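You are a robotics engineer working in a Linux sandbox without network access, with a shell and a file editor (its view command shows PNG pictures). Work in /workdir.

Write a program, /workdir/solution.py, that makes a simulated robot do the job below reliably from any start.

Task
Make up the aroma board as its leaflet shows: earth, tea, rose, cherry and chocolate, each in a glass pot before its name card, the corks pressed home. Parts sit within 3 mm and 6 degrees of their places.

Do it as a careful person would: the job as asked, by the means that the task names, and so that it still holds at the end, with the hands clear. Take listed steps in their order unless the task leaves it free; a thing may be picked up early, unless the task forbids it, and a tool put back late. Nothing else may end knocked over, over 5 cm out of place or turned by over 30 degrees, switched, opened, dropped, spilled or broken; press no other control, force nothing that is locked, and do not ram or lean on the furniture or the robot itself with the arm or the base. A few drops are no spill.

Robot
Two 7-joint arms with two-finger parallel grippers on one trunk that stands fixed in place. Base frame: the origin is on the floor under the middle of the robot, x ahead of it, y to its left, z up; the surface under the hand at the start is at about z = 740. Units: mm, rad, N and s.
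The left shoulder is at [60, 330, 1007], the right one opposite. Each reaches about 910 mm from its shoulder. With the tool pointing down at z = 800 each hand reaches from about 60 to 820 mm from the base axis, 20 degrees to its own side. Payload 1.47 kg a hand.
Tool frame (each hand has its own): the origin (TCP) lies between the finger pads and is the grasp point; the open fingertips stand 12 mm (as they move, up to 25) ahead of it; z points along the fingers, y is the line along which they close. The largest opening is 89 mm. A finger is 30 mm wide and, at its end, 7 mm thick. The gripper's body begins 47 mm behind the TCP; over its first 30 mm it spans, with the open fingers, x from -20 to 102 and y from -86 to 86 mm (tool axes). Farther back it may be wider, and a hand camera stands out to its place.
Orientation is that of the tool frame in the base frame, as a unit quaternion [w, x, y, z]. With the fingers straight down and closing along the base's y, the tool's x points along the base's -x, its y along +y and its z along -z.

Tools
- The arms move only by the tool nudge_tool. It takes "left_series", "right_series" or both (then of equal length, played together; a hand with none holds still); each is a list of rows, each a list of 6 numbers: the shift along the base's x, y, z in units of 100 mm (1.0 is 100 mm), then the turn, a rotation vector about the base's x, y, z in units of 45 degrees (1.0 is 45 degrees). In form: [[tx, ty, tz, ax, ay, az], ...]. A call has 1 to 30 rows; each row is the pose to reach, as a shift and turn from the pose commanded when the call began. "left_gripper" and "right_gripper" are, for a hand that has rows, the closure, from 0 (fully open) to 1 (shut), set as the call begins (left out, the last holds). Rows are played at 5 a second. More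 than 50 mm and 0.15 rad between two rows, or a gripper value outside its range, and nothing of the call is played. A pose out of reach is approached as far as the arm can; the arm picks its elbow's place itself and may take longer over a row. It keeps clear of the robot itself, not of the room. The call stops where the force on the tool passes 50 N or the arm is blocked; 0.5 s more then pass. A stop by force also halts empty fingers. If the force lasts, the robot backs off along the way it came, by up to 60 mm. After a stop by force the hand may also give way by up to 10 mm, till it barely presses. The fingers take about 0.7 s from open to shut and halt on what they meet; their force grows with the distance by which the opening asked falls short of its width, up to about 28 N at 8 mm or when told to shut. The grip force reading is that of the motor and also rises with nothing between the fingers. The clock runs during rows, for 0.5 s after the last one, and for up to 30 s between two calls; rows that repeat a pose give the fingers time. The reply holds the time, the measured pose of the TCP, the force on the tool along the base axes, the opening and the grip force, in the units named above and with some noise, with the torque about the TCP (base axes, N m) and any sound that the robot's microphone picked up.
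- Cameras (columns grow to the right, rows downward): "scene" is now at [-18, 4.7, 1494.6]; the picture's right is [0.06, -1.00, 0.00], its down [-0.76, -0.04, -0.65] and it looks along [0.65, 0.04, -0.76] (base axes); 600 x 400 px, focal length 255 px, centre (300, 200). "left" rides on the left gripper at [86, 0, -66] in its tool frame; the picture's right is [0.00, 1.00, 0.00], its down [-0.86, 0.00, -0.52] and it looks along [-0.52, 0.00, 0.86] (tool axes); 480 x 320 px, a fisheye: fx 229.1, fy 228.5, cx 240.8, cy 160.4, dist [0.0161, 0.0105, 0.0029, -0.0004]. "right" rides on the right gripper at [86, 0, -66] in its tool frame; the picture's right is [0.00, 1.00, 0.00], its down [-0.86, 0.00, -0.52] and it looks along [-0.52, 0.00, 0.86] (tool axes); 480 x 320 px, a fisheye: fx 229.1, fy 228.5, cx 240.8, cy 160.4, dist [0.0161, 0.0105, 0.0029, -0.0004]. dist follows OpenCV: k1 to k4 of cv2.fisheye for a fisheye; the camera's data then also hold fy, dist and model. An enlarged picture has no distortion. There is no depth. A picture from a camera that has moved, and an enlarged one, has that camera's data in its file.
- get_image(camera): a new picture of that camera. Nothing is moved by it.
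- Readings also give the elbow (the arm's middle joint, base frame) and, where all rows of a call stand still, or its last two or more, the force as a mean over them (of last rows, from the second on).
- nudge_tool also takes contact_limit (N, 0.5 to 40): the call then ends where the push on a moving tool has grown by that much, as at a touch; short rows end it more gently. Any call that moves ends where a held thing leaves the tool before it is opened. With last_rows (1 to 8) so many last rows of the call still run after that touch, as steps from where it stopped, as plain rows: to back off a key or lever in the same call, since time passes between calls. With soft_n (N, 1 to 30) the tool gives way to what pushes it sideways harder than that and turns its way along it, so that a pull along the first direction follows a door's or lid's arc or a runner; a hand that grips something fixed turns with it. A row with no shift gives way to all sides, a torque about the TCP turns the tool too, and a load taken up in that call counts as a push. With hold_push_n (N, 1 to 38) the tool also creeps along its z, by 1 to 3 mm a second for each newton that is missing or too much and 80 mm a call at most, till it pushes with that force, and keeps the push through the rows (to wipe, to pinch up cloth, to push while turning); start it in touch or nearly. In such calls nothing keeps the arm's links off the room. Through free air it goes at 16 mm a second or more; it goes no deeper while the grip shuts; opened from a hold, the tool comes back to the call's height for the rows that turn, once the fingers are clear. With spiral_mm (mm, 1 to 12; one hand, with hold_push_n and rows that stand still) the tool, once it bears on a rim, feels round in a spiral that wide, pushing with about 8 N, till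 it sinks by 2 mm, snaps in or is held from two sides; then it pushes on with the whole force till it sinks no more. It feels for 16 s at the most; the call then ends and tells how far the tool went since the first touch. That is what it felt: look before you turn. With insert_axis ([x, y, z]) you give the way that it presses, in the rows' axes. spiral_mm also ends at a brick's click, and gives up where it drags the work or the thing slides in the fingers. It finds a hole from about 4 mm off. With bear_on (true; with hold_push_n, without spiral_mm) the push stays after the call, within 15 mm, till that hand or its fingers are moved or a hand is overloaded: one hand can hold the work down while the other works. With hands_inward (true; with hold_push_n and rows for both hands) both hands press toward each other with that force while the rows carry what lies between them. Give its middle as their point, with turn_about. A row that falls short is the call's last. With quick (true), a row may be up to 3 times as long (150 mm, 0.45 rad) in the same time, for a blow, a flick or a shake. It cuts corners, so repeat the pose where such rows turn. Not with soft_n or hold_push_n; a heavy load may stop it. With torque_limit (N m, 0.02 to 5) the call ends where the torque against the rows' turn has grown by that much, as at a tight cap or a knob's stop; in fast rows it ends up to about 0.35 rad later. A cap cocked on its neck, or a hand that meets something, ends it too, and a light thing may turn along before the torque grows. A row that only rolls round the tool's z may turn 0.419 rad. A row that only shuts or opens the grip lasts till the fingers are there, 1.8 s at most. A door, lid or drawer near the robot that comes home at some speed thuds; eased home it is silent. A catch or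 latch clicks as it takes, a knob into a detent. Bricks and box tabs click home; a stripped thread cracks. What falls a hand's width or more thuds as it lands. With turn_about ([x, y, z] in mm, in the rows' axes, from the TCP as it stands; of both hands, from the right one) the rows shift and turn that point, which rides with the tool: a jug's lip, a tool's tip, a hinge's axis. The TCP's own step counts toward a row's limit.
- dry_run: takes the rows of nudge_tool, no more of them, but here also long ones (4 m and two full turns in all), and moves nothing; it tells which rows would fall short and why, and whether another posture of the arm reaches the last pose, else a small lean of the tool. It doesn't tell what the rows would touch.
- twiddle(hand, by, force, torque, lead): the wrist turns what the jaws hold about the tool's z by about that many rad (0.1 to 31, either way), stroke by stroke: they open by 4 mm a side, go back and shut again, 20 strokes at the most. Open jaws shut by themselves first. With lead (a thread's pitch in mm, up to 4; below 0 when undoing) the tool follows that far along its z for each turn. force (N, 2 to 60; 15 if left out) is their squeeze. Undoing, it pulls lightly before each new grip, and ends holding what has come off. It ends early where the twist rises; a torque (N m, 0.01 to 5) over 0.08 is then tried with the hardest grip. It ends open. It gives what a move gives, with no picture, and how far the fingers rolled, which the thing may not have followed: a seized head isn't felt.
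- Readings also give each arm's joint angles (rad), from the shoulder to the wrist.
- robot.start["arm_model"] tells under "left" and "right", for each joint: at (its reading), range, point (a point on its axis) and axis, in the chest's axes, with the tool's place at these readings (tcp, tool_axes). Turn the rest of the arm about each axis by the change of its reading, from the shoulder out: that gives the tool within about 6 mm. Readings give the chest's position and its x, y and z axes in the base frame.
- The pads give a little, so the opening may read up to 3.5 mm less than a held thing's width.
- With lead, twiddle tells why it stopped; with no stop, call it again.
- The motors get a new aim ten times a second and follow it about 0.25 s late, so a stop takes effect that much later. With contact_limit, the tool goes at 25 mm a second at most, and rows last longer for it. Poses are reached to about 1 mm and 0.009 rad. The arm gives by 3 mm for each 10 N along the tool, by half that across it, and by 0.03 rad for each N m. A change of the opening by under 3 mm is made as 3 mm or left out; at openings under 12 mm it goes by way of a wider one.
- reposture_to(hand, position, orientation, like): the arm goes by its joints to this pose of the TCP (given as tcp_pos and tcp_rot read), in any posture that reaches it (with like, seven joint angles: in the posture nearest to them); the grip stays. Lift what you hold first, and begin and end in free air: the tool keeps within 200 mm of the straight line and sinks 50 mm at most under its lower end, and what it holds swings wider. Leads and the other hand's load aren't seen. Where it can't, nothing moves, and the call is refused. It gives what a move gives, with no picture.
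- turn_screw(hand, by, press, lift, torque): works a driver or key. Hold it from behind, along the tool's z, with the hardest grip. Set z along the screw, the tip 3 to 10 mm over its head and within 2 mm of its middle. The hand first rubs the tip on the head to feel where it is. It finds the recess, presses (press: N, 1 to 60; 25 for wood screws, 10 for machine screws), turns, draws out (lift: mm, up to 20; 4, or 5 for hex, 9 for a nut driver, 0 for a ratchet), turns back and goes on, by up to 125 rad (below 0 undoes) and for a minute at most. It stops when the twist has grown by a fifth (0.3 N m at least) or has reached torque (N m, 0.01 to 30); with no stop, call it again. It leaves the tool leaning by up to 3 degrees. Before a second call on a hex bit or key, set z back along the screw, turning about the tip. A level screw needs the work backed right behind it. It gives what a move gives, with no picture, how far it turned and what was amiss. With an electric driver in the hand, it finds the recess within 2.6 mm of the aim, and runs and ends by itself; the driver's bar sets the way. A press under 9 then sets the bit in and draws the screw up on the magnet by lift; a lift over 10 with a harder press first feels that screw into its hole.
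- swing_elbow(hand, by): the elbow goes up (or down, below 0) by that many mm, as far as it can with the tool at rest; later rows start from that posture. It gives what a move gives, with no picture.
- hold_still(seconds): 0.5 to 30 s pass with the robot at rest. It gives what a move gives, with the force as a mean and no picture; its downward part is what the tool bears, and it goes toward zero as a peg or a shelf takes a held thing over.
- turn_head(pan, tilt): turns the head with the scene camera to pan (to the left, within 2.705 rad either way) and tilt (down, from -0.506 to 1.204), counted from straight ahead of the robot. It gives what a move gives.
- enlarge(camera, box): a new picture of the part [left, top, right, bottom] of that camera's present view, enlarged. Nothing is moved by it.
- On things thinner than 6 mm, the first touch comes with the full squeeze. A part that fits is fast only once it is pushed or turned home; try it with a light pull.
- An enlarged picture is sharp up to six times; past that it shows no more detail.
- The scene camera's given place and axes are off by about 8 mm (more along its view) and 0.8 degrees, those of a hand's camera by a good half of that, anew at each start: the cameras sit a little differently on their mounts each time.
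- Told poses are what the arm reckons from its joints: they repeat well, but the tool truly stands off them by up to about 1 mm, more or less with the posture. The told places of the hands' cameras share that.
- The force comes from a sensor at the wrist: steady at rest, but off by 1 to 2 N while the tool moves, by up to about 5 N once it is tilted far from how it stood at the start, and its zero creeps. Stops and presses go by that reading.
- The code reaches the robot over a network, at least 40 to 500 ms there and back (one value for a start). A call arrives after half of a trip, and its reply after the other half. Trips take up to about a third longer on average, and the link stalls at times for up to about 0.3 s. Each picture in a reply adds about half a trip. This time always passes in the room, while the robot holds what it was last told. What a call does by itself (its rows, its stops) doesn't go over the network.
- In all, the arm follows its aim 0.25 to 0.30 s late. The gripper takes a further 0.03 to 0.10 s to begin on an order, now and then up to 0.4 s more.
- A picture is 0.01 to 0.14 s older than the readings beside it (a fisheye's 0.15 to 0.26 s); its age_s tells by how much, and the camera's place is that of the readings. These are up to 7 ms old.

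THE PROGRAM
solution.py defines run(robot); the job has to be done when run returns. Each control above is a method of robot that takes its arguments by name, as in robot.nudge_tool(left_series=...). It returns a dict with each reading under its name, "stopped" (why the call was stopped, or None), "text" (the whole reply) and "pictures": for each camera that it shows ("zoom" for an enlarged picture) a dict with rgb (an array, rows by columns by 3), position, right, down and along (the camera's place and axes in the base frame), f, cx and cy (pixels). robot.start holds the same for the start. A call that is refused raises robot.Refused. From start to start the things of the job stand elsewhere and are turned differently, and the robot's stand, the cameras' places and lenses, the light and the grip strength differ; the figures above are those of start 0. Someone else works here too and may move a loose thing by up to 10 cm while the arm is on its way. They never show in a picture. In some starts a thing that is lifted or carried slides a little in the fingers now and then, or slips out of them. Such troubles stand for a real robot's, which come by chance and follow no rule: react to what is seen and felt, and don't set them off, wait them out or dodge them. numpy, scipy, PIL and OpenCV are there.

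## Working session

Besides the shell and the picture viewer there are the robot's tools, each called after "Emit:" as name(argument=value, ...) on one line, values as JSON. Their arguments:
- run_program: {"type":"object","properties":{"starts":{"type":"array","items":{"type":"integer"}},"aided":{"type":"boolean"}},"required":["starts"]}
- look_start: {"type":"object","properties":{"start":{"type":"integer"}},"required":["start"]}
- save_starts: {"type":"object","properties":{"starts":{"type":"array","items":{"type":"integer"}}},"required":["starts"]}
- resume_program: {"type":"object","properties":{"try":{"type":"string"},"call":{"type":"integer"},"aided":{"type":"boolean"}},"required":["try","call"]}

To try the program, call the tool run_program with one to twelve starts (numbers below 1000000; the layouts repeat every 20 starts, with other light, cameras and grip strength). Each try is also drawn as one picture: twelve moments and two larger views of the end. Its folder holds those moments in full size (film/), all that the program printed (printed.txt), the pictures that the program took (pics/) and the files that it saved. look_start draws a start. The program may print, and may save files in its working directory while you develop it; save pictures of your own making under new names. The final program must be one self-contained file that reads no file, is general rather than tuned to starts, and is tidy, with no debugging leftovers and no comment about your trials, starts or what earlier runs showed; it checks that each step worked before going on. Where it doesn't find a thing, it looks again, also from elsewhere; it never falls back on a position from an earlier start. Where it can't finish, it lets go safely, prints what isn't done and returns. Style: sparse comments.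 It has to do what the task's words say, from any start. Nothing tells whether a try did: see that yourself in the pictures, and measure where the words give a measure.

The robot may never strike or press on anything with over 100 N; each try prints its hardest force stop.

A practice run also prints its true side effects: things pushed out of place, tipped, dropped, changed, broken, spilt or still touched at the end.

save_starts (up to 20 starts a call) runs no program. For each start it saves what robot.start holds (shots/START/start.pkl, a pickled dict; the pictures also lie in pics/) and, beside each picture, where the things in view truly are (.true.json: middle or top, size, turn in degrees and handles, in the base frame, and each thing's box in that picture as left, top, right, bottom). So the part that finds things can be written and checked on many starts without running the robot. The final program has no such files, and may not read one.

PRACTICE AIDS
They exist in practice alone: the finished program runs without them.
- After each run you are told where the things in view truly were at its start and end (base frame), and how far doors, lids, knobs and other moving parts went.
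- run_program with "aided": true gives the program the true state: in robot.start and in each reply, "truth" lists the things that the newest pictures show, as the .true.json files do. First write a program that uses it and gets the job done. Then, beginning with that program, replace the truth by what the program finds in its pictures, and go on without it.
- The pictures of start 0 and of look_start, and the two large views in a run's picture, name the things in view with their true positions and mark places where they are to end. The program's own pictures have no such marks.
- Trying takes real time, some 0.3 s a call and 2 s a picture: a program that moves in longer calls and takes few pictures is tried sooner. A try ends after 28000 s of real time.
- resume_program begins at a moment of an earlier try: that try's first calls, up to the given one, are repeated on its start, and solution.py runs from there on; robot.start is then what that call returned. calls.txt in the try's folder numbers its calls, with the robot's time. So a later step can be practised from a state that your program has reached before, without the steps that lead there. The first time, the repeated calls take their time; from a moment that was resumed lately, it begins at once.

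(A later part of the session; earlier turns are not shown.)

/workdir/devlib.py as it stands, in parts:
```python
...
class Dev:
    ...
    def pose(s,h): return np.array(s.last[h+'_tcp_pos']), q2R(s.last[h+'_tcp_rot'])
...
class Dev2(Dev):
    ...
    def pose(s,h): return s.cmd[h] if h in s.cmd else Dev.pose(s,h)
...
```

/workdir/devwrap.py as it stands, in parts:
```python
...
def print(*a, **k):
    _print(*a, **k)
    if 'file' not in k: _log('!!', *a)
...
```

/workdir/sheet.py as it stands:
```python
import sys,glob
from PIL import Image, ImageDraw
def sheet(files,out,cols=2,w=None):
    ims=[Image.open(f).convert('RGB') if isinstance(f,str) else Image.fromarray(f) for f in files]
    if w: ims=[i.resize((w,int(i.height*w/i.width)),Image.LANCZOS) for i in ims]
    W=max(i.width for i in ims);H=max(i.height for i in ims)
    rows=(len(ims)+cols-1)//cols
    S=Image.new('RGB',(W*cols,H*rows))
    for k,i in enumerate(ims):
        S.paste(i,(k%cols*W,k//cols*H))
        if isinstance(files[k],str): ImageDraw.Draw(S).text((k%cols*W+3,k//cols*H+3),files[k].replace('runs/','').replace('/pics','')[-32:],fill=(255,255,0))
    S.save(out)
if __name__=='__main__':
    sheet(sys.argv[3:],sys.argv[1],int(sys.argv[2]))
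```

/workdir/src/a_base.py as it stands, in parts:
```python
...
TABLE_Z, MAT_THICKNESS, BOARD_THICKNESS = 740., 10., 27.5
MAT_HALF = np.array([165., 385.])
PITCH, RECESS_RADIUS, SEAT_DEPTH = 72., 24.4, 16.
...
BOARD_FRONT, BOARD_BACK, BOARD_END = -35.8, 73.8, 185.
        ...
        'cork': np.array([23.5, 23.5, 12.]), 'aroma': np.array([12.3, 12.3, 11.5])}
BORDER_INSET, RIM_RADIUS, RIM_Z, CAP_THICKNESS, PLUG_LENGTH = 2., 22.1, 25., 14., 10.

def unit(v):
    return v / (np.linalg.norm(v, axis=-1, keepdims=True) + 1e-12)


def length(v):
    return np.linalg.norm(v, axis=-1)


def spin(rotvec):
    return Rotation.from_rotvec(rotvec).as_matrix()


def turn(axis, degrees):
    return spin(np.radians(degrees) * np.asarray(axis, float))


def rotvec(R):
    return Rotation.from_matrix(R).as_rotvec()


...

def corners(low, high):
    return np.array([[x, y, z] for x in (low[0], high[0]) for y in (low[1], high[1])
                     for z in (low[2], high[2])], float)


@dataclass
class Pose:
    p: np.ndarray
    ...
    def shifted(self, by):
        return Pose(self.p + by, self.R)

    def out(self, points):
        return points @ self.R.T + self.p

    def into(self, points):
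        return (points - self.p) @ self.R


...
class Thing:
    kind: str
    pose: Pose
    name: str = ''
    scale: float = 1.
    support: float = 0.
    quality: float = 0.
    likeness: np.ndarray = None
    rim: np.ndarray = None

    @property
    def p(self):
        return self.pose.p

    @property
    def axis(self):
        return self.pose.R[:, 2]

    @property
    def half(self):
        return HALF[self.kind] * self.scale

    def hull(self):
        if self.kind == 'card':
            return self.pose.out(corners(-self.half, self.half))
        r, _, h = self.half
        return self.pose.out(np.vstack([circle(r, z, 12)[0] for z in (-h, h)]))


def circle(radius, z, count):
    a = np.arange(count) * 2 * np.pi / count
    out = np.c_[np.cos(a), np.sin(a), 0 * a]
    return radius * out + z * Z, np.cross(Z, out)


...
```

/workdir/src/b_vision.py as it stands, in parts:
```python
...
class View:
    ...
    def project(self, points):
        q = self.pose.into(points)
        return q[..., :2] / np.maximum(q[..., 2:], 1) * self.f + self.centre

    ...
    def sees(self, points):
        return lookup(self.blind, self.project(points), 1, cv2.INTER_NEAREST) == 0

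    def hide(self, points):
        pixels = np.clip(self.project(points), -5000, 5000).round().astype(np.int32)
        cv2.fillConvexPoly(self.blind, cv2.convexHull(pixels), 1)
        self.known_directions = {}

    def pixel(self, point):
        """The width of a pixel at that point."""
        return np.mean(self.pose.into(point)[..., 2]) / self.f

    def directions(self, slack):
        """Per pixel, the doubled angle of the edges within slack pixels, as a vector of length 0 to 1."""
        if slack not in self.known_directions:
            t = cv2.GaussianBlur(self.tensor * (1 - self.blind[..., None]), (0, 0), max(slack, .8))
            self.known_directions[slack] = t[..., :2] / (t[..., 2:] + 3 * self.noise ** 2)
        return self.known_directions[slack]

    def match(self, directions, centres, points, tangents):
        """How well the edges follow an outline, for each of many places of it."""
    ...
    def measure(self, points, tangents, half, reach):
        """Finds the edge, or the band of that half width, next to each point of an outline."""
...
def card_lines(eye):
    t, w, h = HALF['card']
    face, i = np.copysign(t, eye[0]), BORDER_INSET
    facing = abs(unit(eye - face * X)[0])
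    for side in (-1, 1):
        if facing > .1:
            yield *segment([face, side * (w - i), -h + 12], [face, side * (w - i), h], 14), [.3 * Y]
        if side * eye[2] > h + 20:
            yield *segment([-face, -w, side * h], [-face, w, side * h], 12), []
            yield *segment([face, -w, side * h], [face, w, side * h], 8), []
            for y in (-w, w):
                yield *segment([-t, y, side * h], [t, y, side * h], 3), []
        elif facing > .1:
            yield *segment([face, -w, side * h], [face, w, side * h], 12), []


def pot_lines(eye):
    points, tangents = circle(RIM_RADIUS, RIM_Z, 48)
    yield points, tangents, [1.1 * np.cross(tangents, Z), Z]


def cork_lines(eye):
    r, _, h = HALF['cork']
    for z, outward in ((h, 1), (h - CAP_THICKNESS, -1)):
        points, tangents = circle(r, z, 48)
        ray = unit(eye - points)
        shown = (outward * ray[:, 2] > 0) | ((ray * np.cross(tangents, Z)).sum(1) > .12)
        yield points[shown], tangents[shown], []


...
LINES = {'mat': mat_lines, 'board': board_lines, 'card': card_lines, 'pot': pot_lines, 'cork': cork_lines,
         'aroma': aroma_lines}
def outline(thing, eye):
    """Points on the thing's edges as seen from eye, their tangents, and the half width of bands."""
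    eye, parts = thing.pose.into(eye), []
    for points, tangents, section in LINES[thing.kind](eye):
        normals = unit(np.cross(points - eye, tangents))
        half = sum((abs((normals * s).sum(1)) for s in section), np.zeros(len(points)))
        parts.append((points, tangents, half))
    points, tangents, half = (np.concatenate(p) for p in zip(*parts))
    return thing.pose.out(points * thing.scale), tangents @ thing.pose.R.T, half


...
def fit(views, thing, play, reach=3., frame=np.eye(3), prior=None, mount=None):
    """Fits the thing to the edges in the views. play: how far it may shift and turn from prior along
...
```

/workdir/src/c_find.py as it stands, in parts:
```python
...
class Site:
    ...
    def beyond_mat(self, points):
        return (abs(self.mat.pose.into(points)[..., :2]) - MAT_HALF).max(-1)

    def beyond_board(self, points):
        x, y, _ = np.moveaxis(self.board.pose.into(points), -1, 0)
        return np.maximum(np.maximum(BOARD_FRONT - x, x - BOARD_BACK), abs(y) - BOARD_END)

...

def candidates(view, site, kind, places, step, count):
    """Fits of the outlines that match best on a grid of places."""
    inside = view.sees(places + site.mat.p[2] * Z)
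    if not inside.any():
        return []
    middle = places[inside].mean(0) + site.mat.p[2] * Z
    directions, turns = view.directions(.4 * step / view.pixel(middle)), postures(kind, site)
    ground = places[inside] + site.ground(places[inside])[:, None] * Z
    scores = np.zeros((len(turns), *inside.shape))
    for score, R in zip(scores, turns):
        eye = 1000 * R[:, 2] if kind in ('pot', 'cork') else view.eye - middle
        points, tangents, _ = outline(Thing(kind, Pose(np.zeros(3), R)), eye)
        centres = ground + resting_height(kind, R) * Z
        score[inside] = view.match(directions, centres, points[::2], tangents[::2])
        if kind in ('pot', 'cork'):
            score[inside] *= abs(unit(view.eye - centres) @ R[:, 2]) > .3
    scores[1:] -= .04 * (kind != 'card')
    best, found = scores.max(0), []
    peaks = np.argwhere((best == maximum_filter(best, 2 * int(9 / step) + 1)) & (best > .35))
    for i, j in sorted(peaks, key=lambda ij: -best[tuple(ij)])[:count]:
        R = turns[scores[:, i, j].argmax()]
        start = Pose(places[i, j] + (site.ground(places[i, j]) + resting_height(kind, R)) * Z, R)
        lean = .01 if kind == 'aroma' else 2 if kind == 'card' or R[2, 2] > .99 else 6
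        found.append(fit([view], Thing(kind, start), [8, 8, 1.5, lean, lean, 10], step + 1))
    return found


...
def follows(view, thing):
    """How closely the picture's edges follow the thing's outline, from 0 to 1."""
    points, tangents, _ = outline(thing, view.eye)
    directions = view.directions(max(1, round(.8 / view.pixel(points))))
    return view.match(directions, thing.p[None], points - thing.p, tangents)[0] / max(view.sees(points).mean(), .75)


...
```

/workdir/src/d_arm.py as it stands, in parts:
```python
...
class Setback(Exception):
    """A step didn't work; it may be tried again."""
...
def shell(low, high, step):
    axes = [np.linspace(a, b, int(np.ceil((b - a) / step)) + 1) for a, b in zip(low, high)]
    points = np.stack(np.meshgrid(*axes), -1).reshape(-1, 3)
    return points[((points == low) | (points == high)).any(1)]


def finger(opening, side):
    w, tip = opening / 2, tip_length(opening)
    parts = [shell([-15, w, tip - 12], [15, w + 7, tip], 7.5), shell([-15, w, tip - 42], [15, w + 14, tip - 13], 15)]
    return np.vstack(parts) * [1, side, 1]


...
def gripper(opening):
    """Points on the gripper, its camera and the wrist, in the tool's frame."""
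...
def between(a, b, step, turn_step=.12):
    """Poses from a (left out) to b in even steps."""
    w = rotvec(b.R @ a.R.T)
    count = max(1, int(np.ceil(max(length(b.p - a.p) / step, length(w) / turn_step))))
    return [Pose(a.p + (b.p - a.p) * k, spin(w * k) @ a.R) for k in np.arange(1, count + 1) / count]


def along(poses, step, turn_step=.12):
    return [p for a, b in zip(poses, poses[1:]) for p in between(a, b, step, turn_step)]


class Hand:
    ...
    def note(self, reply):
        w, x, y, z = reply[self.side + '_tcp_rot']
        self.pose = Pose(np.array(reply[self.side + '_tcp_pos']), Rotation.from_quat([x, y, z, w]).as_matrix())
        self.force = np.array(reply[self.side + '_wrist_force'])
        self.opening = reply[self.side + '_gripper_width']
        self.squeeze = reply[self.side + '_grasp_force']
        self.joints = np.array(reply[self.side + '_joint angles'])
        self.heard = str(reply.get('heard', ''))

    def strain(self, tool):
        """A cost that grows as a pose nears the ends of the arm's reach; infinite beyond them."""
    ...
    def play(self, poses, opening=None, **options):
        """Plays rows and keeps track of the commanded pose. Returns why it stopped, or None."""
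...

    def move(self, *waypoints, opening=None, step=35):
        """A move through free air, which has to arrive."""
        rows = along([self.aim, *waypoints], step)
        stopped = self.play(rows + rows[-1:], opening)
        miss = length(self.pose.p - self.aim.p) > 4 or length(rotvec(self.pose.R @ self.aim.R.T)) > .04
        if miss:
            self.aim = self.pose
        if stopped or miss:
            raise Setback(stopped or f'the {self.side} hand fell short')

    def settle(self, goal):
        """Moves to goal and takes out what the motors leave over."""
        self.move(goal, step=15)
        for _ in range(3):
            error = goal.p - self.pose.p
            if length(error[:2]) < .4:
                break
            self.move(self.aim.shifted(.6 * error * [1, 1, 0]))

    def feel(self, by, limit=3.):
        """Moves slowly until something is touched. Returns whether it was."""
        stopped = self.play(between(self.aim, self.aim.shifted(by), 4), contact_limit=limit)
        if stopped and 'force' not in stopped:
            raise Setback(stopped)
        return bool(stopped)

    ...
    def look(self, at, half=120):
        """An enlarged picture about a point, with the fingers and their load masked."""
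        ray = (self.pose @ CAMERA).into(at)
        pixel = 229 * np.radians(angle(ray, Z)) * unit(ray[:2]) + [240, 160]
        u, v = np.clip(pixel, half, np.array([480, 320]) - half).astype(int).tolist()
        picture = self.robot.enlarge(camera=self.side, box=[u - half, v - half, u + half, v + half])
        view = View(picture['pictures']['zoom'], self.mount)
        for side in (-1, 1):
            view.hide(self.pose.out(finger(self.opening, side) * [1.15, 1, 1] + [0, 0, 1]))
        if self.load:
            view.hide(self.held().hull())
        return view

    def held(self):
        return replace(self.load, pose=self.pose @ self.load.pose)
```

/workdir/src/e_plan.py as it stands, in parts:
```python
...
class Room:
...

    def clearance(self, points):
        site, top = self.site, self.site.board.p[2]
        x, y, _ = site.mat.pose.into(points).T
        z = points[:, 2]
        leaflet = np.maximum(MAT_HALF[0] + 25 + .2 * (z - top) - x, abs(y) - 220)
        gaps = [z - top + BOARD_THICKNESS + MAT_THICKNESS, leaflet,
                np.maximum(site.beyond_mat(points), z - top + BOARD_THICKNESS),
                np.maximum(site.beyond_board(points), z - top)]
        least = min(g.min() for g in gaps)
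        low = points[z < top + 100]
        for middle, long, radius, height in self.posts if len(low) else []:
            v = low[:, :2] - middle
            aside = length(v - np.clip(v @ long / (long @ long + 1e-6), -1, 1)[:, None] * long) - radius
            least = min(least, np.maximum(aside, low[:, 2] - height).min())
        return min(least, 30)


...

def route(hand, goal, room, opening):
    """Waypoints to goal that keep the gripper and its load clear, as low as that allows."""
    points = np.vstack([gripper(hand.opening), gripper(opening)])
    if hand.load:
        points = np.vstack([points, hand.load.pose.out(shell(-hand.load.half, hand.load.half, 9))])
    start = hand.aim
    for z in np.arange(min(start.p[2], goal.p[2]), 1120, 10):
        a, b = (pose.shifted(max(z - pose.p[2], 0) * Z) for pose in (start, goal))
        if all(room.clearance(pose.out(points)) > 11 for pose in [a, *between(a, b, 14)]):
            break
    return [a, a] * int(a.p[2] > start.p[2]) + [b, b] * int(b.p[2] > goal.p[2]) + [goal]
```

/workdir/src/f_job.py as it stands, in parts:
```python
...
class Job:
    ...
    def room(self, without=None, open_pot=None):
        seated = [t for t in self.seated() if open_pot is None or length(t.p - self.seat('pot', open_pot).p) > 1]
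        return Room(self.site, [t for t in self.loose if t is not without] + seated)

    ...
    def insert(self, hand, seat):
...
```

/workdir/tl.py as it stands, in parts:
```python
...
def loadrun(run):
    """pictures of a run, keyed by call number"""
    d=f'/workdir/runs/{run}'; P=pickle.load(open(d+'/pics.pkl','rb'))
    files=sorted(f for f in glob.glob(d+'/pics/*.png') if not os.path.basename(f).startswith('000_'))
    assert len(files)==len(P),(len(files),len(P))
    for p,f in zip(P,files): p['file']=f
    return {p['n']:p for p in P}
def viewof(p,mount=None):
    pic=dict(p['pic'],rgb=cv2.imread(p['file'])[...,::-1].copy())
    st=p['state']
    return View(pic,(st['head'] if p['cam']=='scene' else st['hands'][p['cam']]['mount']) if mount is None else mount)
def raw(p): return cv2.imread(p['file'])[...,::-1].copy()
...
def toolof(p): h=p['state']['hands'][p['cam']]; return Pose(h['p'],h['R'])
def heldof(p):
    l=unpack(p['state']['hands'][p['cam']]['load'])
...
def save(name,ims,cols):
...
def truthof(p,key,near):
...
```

View /workdir/v/u4.png

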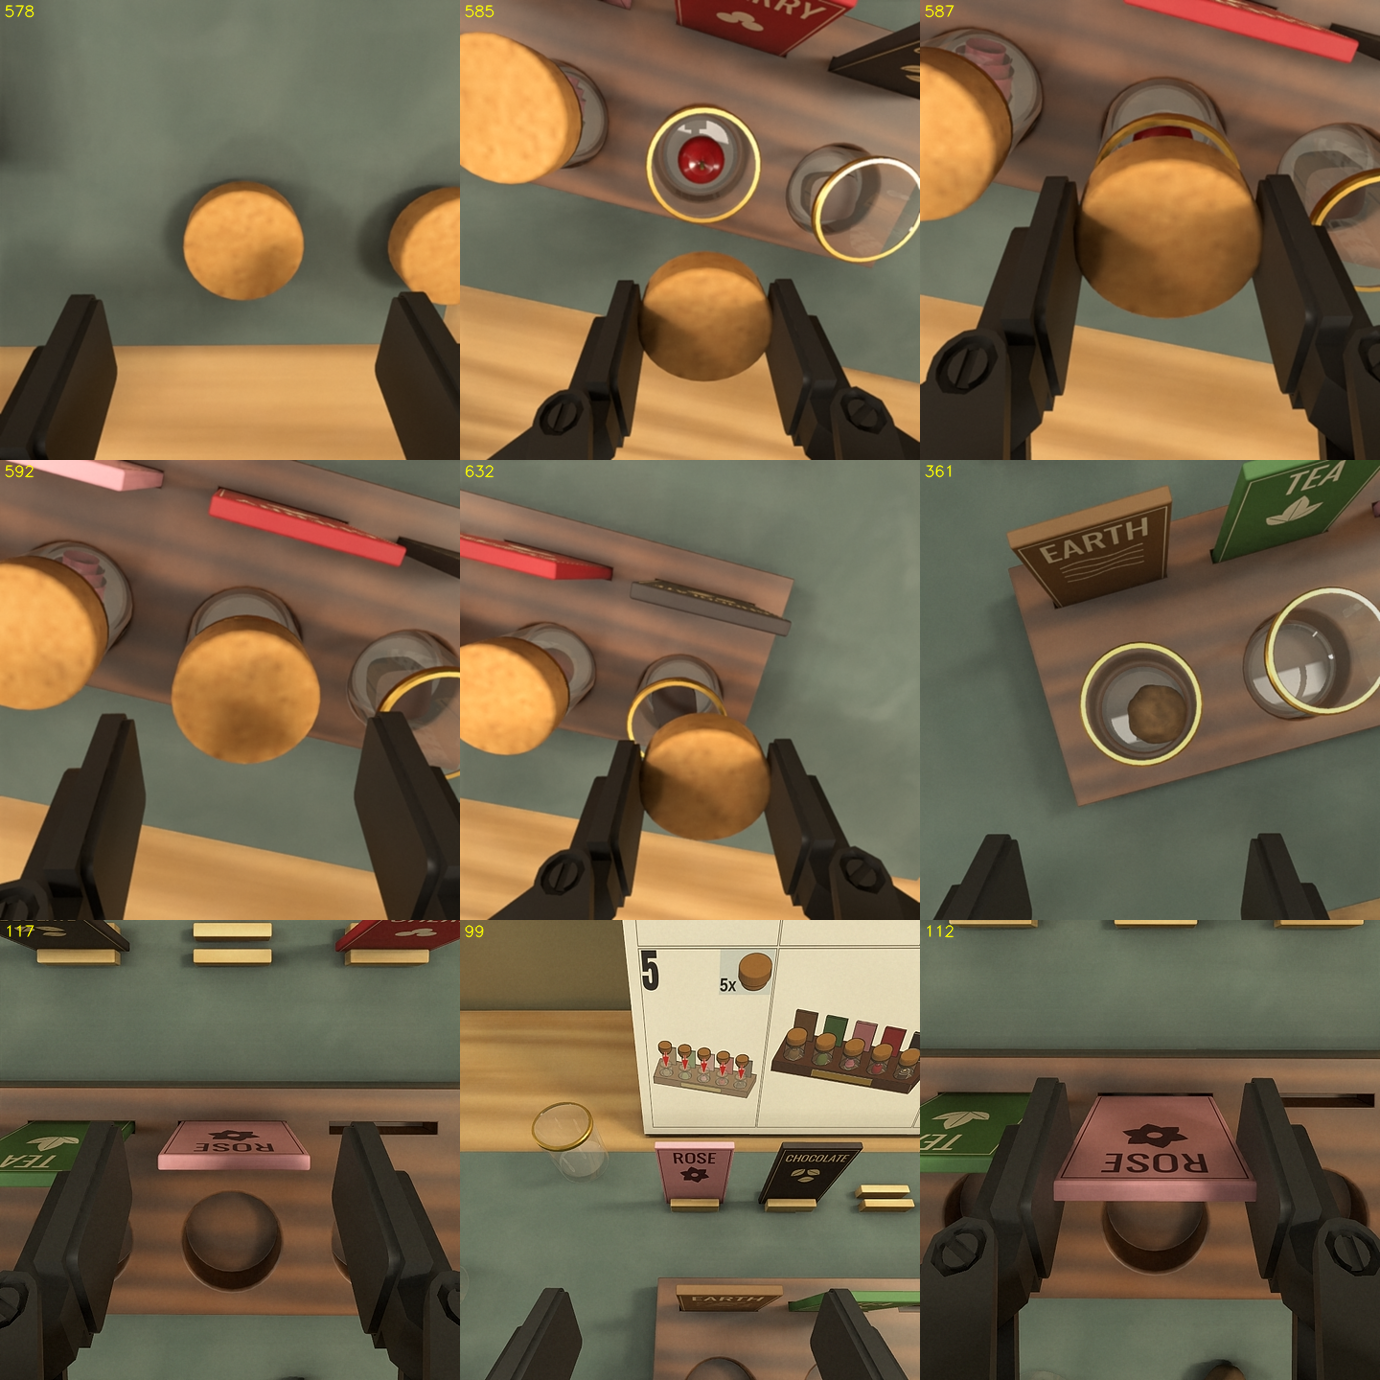

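```bash
cd /workdir && cat > u5.py <<'EOF'
from tl import *
import tl
def pot_band(eye):
    inner, tangents = circle(20.45, 25.5, 48)
    outer = circle(23, 24.7, 48)[0]
    outer[:,2] -= 2.9*(((eye-outer)*outer)[:,:2].sum(1)>0)
    return inner, outer, tangents
def mk(mode):
    def f(eye):
        inner, outer, tangents = pot_band(eye)
        if 'b' in mode: yield (inner+outer)/2, tangents, [(outer-inner)/2]
        if 'i' in mode: yield inner, tangents, []
        if 'o' in mode: yield outer, tangents, []
        if 'f' in mode:
            P,T=circle(FR,FZ,32); yield P,T,[]
    return f
FR,FZ=23,-26
D={'hand':[],'confirm':[],'spot':[],'inspect':[]}
for s in (1,2,3):
    R=loadrun(f'011_start{s}')
    for n,p in R.items():
        if p['cam']=='scene' or 'calib' in p['who']: continue
        h=heldof(p); tool=toolof(p); op=p['state']['hands'][p['cam']]['opening']
        if h and h.kind=='pot':
            t=truthof(p,'pot',h.p)
            if t and t['tilt']<=1: D['hand'].append((viewof(p),np.array(t['centre']),(s,n)))
        elif not h:
            key=[k for k in D if k in p['who']]
            if not key: continue
            v=viewof(p)
            for side in (-1,1): v.hide(tool.out(finger(op,side)*[1.15,1,1]))
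            for t in p['truth']:
                c=np.array(t['centre'])
                if 'pot' in t['name'] and t['tilt']==0 and length(v.project(c)-240)<110 and length(c-v.eye)<260 and n<340: D[key[0]].append((v,c,(s,n)))
rng=np.random.default_rng(0)
for key,S in D.items():
    print(key,len(S))
    for mode in ('b','i','io','bi','bf','if','bif'):
        E=[]
        for v,c,tag in S:
            LINES['pot']=mk('b')
            t=fit([v],Thing('pot',Pose(c+rng.normal(0,1,3),turn(Y,rng.normal(0,1.5)))),[6,6,6,1,1,1],3)
            LINES['pot']=mk(mode)
            t=fit([v],t,[6,6,6,8,8,1],1.5)
            E.append(np.r_[t.p-c,np.degrees(t.axis[:2]),t.support])
        E=np.array(E); print('  ',mode.ljust(4),np.median(E,0),E.std(0),abs(E).max(0)[:5])
EOF
python u5.py
```

```text
hand 40
   b    [ 1.33 -0.04  0.78 -0.13 -0.07  0.98] [1.38 1.22 1.2  1.15 0.79 0.1 ] [3.49 2.22 3.69 3.71 4.15]
   i    [ 1.72 -0.21  1.52 -0.17 -0.18  0.97] [1.27 1.31 1.12 1.66 0.85 0.18] [3.71 2.4  2.9  6.06 4.  ]
   io   [ 1.49 -0.22  1.08 -0.05 -0.1   0.89] [1.16 1.28 0.88 1.31 0.72 0.14] [3.34 2.09 2.97 6.05 4.04]
   bi   [ 1.64 -0.19  1.2  -0.12 -0.12  0.97] [0.97 1.33 0.72 1.38 0.37 0.12] [2.8  2.4  2.03 7.96 1.03]
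   bf   [ 0.73  0.06  0.39  0.8  -0.08  0.83] [1.06 1.16 1.52 1.17 0.41 0.12] [2.46 2.49 5.71 3.65 1.37]
   if   [ 1.25 -0.03  1.15  0.93 -0.14  0.81] [1.66 1.21 1.22 0.8  0.38 0.12] [7.41 2.06 5.75 2.15 1.04]
   bif  [ 0.89 -0.07  0.69  0.89 -0.16  0.84] [1.37 1.11 1.45 1.22 0.39 0.14] [4.23 1.93 5.03 4.28 1.65]
confirm 13
   b    [ 0.87 -0.3   0.7   0.08 -0.16  1.  ] [0.75 0.69 0.76 0.38 0.63 0.1 ] [1.66 1.39 2.15 0.75 1.45]
   i    [ 1.07 -0.4   1.62  0.04 -0.16  1.  ] [1.08 0.79 1.46 0.93 0.35 0.16] [2.06 1.69 3.13 3.19 1.05]
   io   [ 0.78 -0.4   1.14  0.31 -0.15  0.93] [0.81 0.74 0.65 0.78 0.63 0.13] [1.53 1.5  2.08 2.31 2.08]
   bi   [ 0.84 -0.32  1.3   0.2  -0.34  1.  ] [1.14 0.73 1.56 0.6  0.33 0.12] [2.69 1.48 4.08 1.49 0.8 ]
   bf   [ 0.62 -0.45  0.88  0.26 -0.04  0.84] [0.8  0.76 0.68 0.71 0.31 0.05] [1.79 1.67 2.09 1.93 0.67]
   if   [ 0.79 -0.43  1.55  0.34 -0.03  0.83] [1.07 0.67 1.33 0.83 0.41 0.09] [2.03 1.4  3.03 2.24 0.7 ]
   bif  [ 0.7  -0.4   1.1   0.08 -0.05  0.89] [1.06 0.7  1.23 0.69 0.46 0.1 ] [1.9  1.26 2.68 1.83 0.76]
spot 15
   b    [ 0.02 -0.27 -1.84 -0.32  0.2   1.  ] [0.82 0.94 1.21 1.8  0.52 0.06] [1.68 1.91 4.14 3.69 1.58]
   i    [-0.04 -0.31  0.94 -0.09 -0.09  1.  ] [0.84 0.7  3.21 0.93 1.01 0.15] [1.82 1.82 9.3  2.26 3.65]
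   io   [-0.07 -1.03 -2.35 -0.39  0.38  1.  ] [0.95 1.09 1.52 2.27 0.8  0.19] [1.87 2.72 4.89 4.91 2.71]
   bi   [-0.34 -0.17 -0.66 -0.58 -0.12  1.  ] [0.99 1.03 1.53 1.73 2.25 0.15] [2.16 2.25 4.4  3.26 6.2 ]
   bf   [ 0.48 -0.02 -1.96 -0.5  -0.21  0.86] [0.95 0.8  1.84 1.2  0.81 0.07] [2.   1.47 4.24 2.98 1.88]
   if   [-0.05 -0.09  0.62  0.15  0.04  0.83] [0.89 0.76 2.32 1.35 0.64 0.1 ] [1.64 1.74 8.76 2.43 1.05]
   bif  [-0.33 -0.28 -0.11  0.8  -0.05  0.91] [0.73 0.79 2.71 1.17 0.78 0.07] [1.29 1.64 6.68 3.61 1.77]
inspect 10
   b    [ 0.2  -0.42  0.86  0.16 -0.06  1.  ] [0.78 0.56 0.36 0.41 0.16 0.  ] [2.08 1.33 1.43 0.68 0.38]
   i    [ 0.53 -0.44  1.78  0.13 -0.01  1.  ] [0.83 0.61 0.37 0.18 0.22 0.  ] [2.35 1.61 2.53 0.41 0.46]
   io   [ 0.91 -0.66  1.43  0.22 -0.16  0.85] [1.9  0.67 2.66 0.27 0.31 0.12] [ 6.07  1.76 10.12  0.61  0.54]
   bi   [ 0.77 -0.38  1.37  0.03 -0.07  1.  ] [0.94 0.56 0.4  0.34 0.2  0.15] [2.21 1.51 2.15 0.93 0.52]
   bf   [ 0.16 -0.2   0.73  0.62 -0.18  0.82] [0.62 0.59 0.43 0.74 0.31 0.05] [1.58 1.37 1.66 1.72 0.66]
   if   [ 0.78 -0.27  1.52  0.48 -0.34  0.82] [0.64 0.66 0.69 0.8  0.29 0.13] [1.97 1.51 2.56 2.03 0.85]
   bif  [ 0.18 -0.2   1.22  0.58 -0.23  0.89] [0.78 0.57 0.34 0.17 0.19 0.03] [1.81 1.44 1.79 0.67 0.56]
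```

```bash
cd /workdir && cat > u6.py <<'EOF'
# cork: silhouette offsets against the normal's slope
from tl import *
from scipy.optimize import least_squares
rows=[]; ims=[]
for run in ('011_start0','011_start1','011_start2','011_start3'):
    R=loadrun(run)
    for n,p in R.items():
        if p['cam']=='scene' : continue
        v=viewof(p); tool=toolof(p); op=p['state']['hands'][p['cam']]['opening']
        for side in (-1,1): v.hide(tool.out(finger(op,side)*[1.1,1,1]))
        C=[np.array(t['centre']) for t in p['truth'] if 'cork' in t['name'] and t['tilt']<=2]
        C+=[np.r_[t['p'][:2],762] for t in p['state']['loose'] if t['kind']=='cork' and abs(t['p'][2]-761)<2.5 and t['R'][2,2]>.99 and all(length(t['p']-c)>20 for c in C)]
        for c in C:
            if length(c-v.eye)>300 or v.sees(c+circle(26,10,24)[0]).mean()<.7: continue
            t=fit([v],Thing('cork',Pose(c,np.eye(3))),[4,4,.01,.01,.01,.01],4)
            P,T=circle(23.5,12,120); P=P+t.p
            N=unit(np.cross(P-v.eye,T)); rad=np.cross(T,Z); N*=np.sign((N*rad).sum(1))[:,None]
            P[:,2]-=14*(N[:,2]<0)
            N=unit(np.cross(P-v.eye,T)); N*=np.sign((N*rad).sum(1))[:,None]
            n_,o,w,seen=v.measure(P,T,np.zeros(120),2.5); o=o*(n_*N).sum(1); m=(w>.9)&seen
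            if m.sum()>40: rows.append((N[m],rad[m],o[m],P[m,2]-t.p[2]))
print(len(rows))
def model(q,N,rad,z):
    nr,nz=(N*rad).sum(1),N[:,2]
    top=(q[0]-q[2])*nr+(q[1]-q[2])*nz+q[2]
    low=q[3]*nr+q[4]*nz
    return np.where(z>0,top,low)
def res(x): return np.concatenate([np.r_[model(x[:5],N,rad,z)+N@x[5+3*i:8+3*i]-o,x[5+3*i:8+3*i]*[.2,.2,.6]] for i,(N,rad,o,z) in enumerate(rows)])
r=least_squares(res,np.zeros(5+3*len(rows)),loss='soft_l1',f_scale=.1); print(r.x[:5],r.x[5:].reshape(-1,3).mean(0),r.x[5:].reshape(-1,3).std(0))
A=np.vstack([np.c_[np.degrees(np.arcsin(N[:,2])),o-N@r.x[5+3*i:8+3*i],model(r.x[:5],N,rad,z)] for i,(N,rad,o,z) in enumerate(rows)])
for b in range(-50,60,10):
    m=(A[:,0]>=b)&(A[:,0]<b+10)
    if m.sum()>10: print(b+5,m.sum(),np.median(A[m,1:],0),np.percentile(A[m,1],75)-np.percentile(A[m,1],25))
EOF
python u6.py
```

```text
55
[-0.23  0.91  1.97 -0.26  0.13] [0.15 0.11 0.  ] [0.35 0.53 0.96]
-45 300 [-0.28 -0.28] 0.25438811923632115
-35 258 [-0.3  -0.29] 0.16426303366797496
-25 499 [-0.33 -0.29] 0.10896753437216988
-15 765 [-0.25 -0.29] 0.1253102313403425
-5 728 [-0.27 -0.27] 0.3815020162133045
5 940 [-0.33 -0.32] 0.11981576624275381
15 642 [-0.43 -0.43] 0.08444435355441554
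25 747 [-0.47 -0.47] 0.0581685889454876
35 478 [-0.44 -0.45] 0.0580379911838258
45 134 [-0.36 -0.36] 0.08574867615434678
55 86 [-0.18 -0.16] 0.6029989958288748
```

```bash
cd /workdir && cat > u7.py <<'EOF'
from tl import *
R0=loadrun('011_start0'); R1=loadrun('011_start1')
ims=[]
for p in (R0[117],R0[112],R1[116],R0[99]):
    v=viewof(p); h=heldof(p); t=[t for t in p['truth'] if 'rose name' in t['name']][0]; c=np.array(t['centre']); print(t)
    th=fit([v],Thing('card',Pose(c,np.eye(3))),[6,6,4,6,6,3],3); print(th.p-c,np.degrees(rotvec(th.pose.R)),th.support)
    cc=v.project(c+15*Z); r=36/v.pixel(c+30*Z); off=(cc-r).round(); k=680/(2*r)
    M=np.array([[k,0,(.5-off[0])*k-.5],[0,k,(.5-off[1])*k-.5]])
    im=cv2.warpAffine(raw(p),M,(680,680),flags=cv2.INTER_CUBIC)
    for q in v.project(outline(th,v.eye)[0]): cv2.circle(im,tuple(int(a) for a in ((q+.5-off)*k-.5)*8),12,(0,255,255),-1,cv2.LINE_AA,3)
    ims.append(im)
save('u7.png',ims,2)
EOF
python u7.py
```

```text
{'name': 'rose name card', 'centre': [666.0, 50.0, 802.0], 'size': [50.0, 5.0, 80.0], 'yaw': -90.0, 'tilt': 2, 'foot_top_z': [762.0, 842.0]}
[-1.24  1.19  0.76] [-0.26  2.12  0.45] 0.6126649939652645
{'name': 'rose name card', 'centre': [665.0, 51.0, 823.0], 'size': [50.0, 5.0, 80.0], 'yaw': -90.0, 'tilt': 1, 'foot_top_z': [783.0, 863.0]}
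[ 1.55 -0.97  0.39] [ 0.03 -0.13  0.12] 0.8787878787878788
{'name': 'rose name card', 'centre': [665.0, 0.0, 802.0], 'size': [50.0, 5.0, 80.0], 'yaw': -90.0, 'tilt': 0, 'foot_top_z': [762.0, 842.0]}
[ 0.29 -0.16  1.93] [0.03 0.   0.15] 0.8351844368558942
{'name': 'rose name card', 'centre': [756.0, 210.0, 790.0], 'size': [50.0, 5.0, 80.0], 'yaw': -90.0, 'tilt': 0, 'foot_top_z': [750.0, 830.0]}
[-0.44 -0.   -0.24] [0.1  1.77 0.06] 1.0
(1360, 1360, 3)
```

View /workdir/v/u7.png

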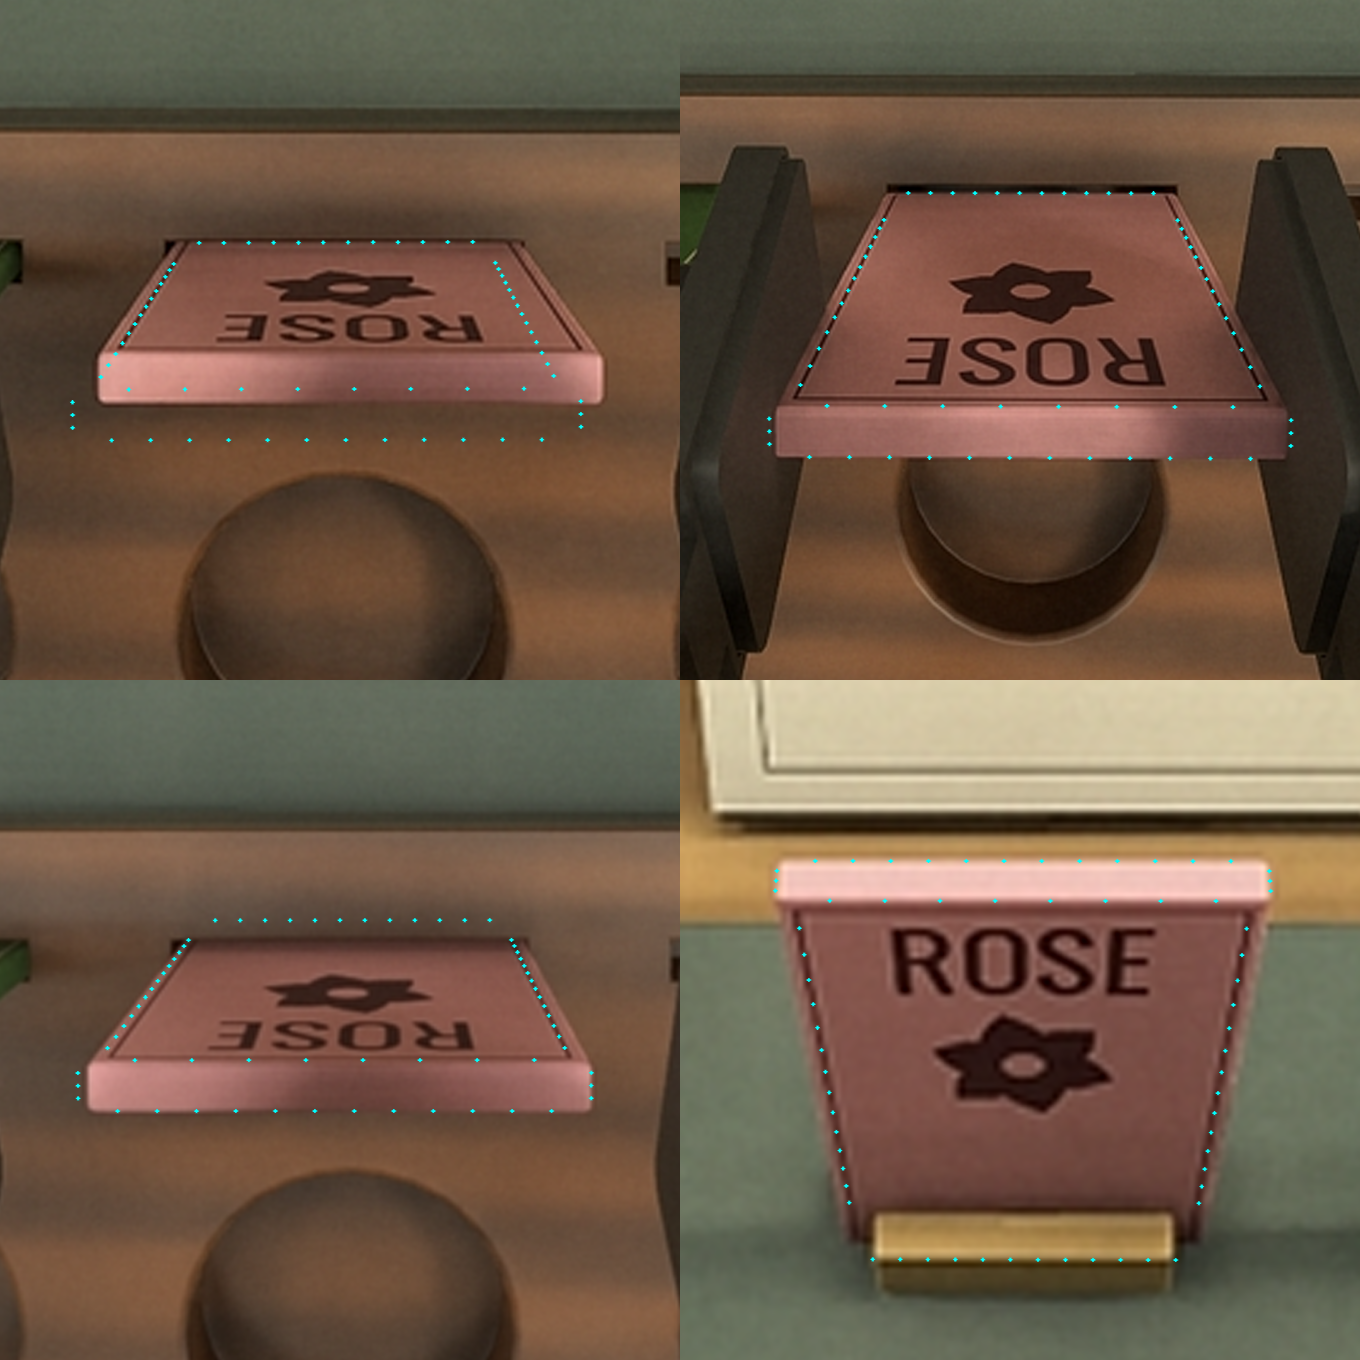

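```bash
cd /workdir && cp -r src src_v1 && python - <<'EOF'
import re
def sub(f,a,b,n=1):
    s=open(f).read(); assert s.count(a)>=1,(f,a); open(f,'w').write(s.replace(a,b) if n==0 else s.replace(a,b,n))
A,B,C,D,E='src/a_base.py','src/b_vision.py','src/c_find.py','src/d_arm.py','src/e_plan.py'
sub(A,"BORDER_INSET, RIM_RADIUS, RIM_Z, CAP_THICKNESS, PLUG_LENGTH = 2., 22.1, 25., 14., 10.",
"BORDER_INSET, MOUTH_RADIUS, RIM_Z, CAP_THICKNESS, PLUG_LENGTH = 2., 20.6, 25.5, 14., 10.")
sub(A,"    rim: np.ndarray = None\n","    rim: np.ndarray = None\n    sunk: float = 0.  # how much of its foot is hidden in a slot or holder\n")
sub(A,'''def corners(low, high):''','''def lattice(*reaches, step):
    """Points within these reaches of the origin along x, y and z."""
    axes = [np.arange(-(r // step), r // step + 1) * step for r in reaches]
    return np.stack(np.meshgrid(*axes), -1).reshape(-1, 3)


def corners(low, high):''')
sub(B,'''    points, tangents = circle(RIM_RADIUS, RIM_Z, 48)
    yield points, tangents, [1.1 * np.cross(tangents, Z), Z]
''','''    """The gilt band, from the mouth to its outer edge."""
    inner, tangents = circle(MOUTH_RADIUS, RIM_Z, 48)
    outer = circle(MOUTH_RADIUS + 2.55, RIM_Z - .8, 48)[0]
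    outer[:, 2] -= 2.9 * (((eye - outer) * outer)[:, :2].sum(1) > 0)
    yield (inner + outer) / 2, tangents, [(outer - inner) / 2]
''')
sub(B,"        points, tangents = circle(r, z, 48)\n","        points, tangents = circle(r - .35, z, 48)\n")
sub(B,"[face, side * (w - i), -h + 12], [face, side * (w - i), h], 14), [.3 * Y]","[face, side * (w - i), -h], [face, side * (w - i), h], 18), [.3 * Y]")
sub(B,'''    return thing.pose.out(points * thing.scale), tangents @ thing.pose.R.T, half
''','''    shown = points[:, 2] > (thing.sunk - thing.half[2] if thing.sunk else -np.inf)
    return thing.pose.out(points[shown] * thing.scale), tangents[shown] @ thing.pose.R.T, half[shown]
''')
sub(B,'''        if slack not in self.known_directions:
''','''        slack = round(2 * slack) / 2
        if slack not in self.known_directions:
''')
s=open(C).read()
m=re.search(r'def follows\(view, thing\):.*?\n\n\n',s,re.S); fol=m[0]; open(C,'w').write(s.replace(fol,''))
open(B,'a').write('\n\n'+fol+'''def seek(views, thing, shifts, turns, play, frame=np.eye(3)):
    """Fits the thing from those of its shifts and turns that match the last view best."""
    view, starts = views[-1], []
    directions = view.directions(1 / view.pixel(thing.p))
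    for R in turns:
        turned = replace(thing, pose=Pose(thing.p, R @ thing.pose.R))
        points, tangents, _ = outline(turned, view.eye)
        scores = view.match(directions, thing.p + shifts, points - thing.p, tangents) - .003 * length(shifts)
        starts.append((scores.max(), replace(turned, pose=turned.pose.shifted(shifts[scores.argmax()]))))
    starts = [thing] + [start for _, start in sorted(starts, key=lambda s: -s[0])[:3]]
    fits = [fit(views, start, play, 2.5, frame) for start in starts]
    return max(fits, key=lambda t: t.support + follows(view, t) - .008 * length(t.p - thing.p))
''')
sub(C,'''        points, tangents, _ = outline(Thing(kind, Pose(np.zeros(3), R)), eye)
''','''        points, tangents, _ = outline(standing(kind, Pose(np.zeros(3), R)), eye)
''')
sub(C,"found.append(fit([view], Thing(kind, start),","found.append(fit([view], standing(kind, start),")
sub(C,'''def candidates(''','''def standing(kind, pose, name=''):
    return Thing(kind, pose, name, sunk=SEAT_DEPTH * (kind == 'card' and pose.R[2, 2] > .97))


def candidates(''')
# arm
sub(D,'''    def move(self, *waypoints, opening=None, step=35):
        """A move through free air, which has to arrive."""
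        rows = along([self.aim, *waypoints], step)
        stopped = self.play(rows + rows[-1:], opening)
        miss = length(self.pose.p - self.aim.p) > 4 or length(rotvec(self.pose.R @ self.aim.R.T)) > .04
        if miss:
            self.aim = self.pose
        if stopped or miss:
            raise Setback(stopped or f'the {self.side} hand fell short')

    def settle(self, goal):
        """Moves to goal and takes out what the motors leave over."""
        self.move(goal, step=15)
        for _ in range(3):
            error = goal.p - self.pose.p
            if length(error[:2]) < .4:
                break
            self.move(self.aim.shifted(.6 * error * [1, 1, 0]))
''','''    def arrived(self):
        return length(self.pose.p - self.aim.p) < 4 and length(rotvec(self.pose.R @ self.aim.R.T)) < .04

    def move(self, goal, opening=None, wary=False):
        """A straight move through free air, which has to arrive. A wary one is slow and stops at a touch."""
        rows = between(self.aim, goal, 6 if wary else 24 if self.load else 36)
        stopped = self.play(rows + rows[-1:], opening, **({'contact_limit': 4} if wary else {}))
        if stopped or not self.arrived():
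            raise Setback(stopped.split(';')[0] if stopped else f'the {self.side} hand fell short')

    def settle(self, goal):
        """Moves to goal and takes out what the motors leave over."""
        self.move(goal, wary=length(goal.p - self.aim.p) > 5)
        for _ in range(2):
            error = (goal.p - self.pose.p) * [1, 1, 0]
            if length(error) > .75:
                self.move(self.aim.shifted(.7 * error))

    def rise(self, height):
        """Goes straight up to that height, as far as the arm can."""
        if height > self.aim.p[2] + 2:
            rows = between(self.aim, self.aim.shifted((height - self.aim.p[2]) * Z), 30)
            self.play(rows + rows[-1:])
        if not self.arrived():
            self.aim = self.pose
''')
sub(D,'''        if stopped and 'force' not in stopped:
            raise Setback(stopped)''','''        if stopped and 'force' not in stopped:
            raise Setback(stopped.split(';')[0])''')
sub(D,"        self.force = np.array(reply[self.side + '_wrist_force'])\n","        self.force = np.array(reply[self.side + '_wrist_force'])\n")
sub(D,'''        for side in (-1, 1):
            view.hide(self.pose.out(finger(self.opening, side) * [1.15, 1, 1] + [0, 0, 1]))
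        if self.load:
            view.hide(self.held().hull())
        return view
''','''        for side in (-1, 1):
            view.hide(self.pose.out(finger(self.opening + 2 * bool(self.load), side) * [1.15, 1, 1] + Z))
        return view
''')
sub(D,'"""An enlarged picture about a point, with the fingers and their load masked."""','"""An enlarged picture about a point, with the fingers masked."""')
# plan
s=open(E).read()
s=s[:s.index('def route(')]+'''def route(hand, goal, room, opening):
    """Waypoints to goal that keep the gripper and its load clear. A load goes round the board rather
    than high over it, so that it can't fall far."""
    start, board = hand.aim, room.site.board.pose
    points = np.vstack([gripper(round(hand.opening)), gripper(round(opening))])
    points = points[(points @ start.R[2] < 140) | (points @ goal.R[2] < 140)]
    detours = [[]]
    if hand.load:
        load = shell(-hand.load.half, hand.load.half, 12)
        points = np.vstack([points, hand.load.pose.out(load) + 6 * start.R.T @ -Z])
        for lane in (BOARD_FRONT - 55, BOARD_BACK + 28):
            a, b = (board.out(board.into(pose.p) * Y + lane * X) for pose in (start, goal))
            detours += [[a], [b], [a, b]]
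    options = []
    for detour in detours:
        places = np.array([start.p, *detour, goal.p]) * [1, 1, 0]
        covered = np.cumsum(np.r_[0, length(np.diff(places, axis=0)) + 1e-3])
        poses = [Pose(p, spin(rotvec(goal.R @ start.R.T) * s / covered[-1]) @ start.R) for p, s in zip(places, covered)]
        z = max(room.rise(np.vstack([pose.out(points) for pose in [poses[0], *along(poses, 15)]]), 11),
                min(start.p[2], goal.p[2]))
        if all(hand.strain(pose.shifted(z * Z)) < np.inf for pose in poses[1:-1]):
            options.append((z + .08 * covered[-1] + 3 * len(detour), z, poses))
    _, z, poses = min(options, key=lambda o: o[0])
    path = [pose.shifted(z * Z) for pose in poses]
    return path[int(z < start.p[2] + 2):len(path) - int(z < goal.p[2] + 2)] + [goal]
'''
s=s[:s.index('    def clearance(self, points):')]+'''    def aside(self, points):
        """For each thing, how far the points lie beside it, and its height."""
        for middle, long, radius, height in self.posts:
            v = points[:, :2] - middle
            yield length(v - np.clip(v @ long / (long @ long + 1e-6), -1, 1)[:, None] * long) - radius, height

    def leaflet(self, points):
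        """How far the points lie before the leaflet, which leans back behind the mat, and beside it."""
        x, y, z = self.site.mat.pose.into(points).T
        return MAT_HALF[0] + 20 + .2 * z - x, abs(y) - 220

    def clearance(self, points):
        site, top, z = self.site, self.site.board.p[2], points[:, 2]
        gaps = [z - top + BOARD_THICKNESS + MAT_THICKNESS, np.maximum(*self.leaflet(points)),
                np.maximum(site.beyond_mat(points), z - top + BOARD_THICKNESS),
                np.maximum(site.beyond_board(points), z - top)]
        low = points[z < top + 100]
        gaps += [np.maximum(aside, low[:, 2] - height) for aside, height in self.aside(low)]
        return min(gap.min(initial=30) for gap in gaps)

    def rise(self, points, margin):
        """How far the points have to go up to keep that margin."""
        site = self.site
        floor = (site.board.p[2] - BOARD_THICKNESS * (site.beyond_board(points) > margin)
                 - MAT_THICKNESS * (site.beyond_mat(points) > margin))
        for aside, height in self.aside(points):
            floor = np.maximum(floor, height * (aside < margin))
        before, beside = self.leaflet(points)
        return max((floor + margin - points[:, 2]).max(), (5 * (margin - before[beside < margin])).max(initial=0))


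'''+s[s.index('@dataclass\nclass Plan'):]
open(E,'w').write(s)
EOF
python - <<'EOF'
import sys; sys.path.insert(0,'/workdir')
from tl import *
print(len(gripper(50)))
EOF
```

```text
361
```

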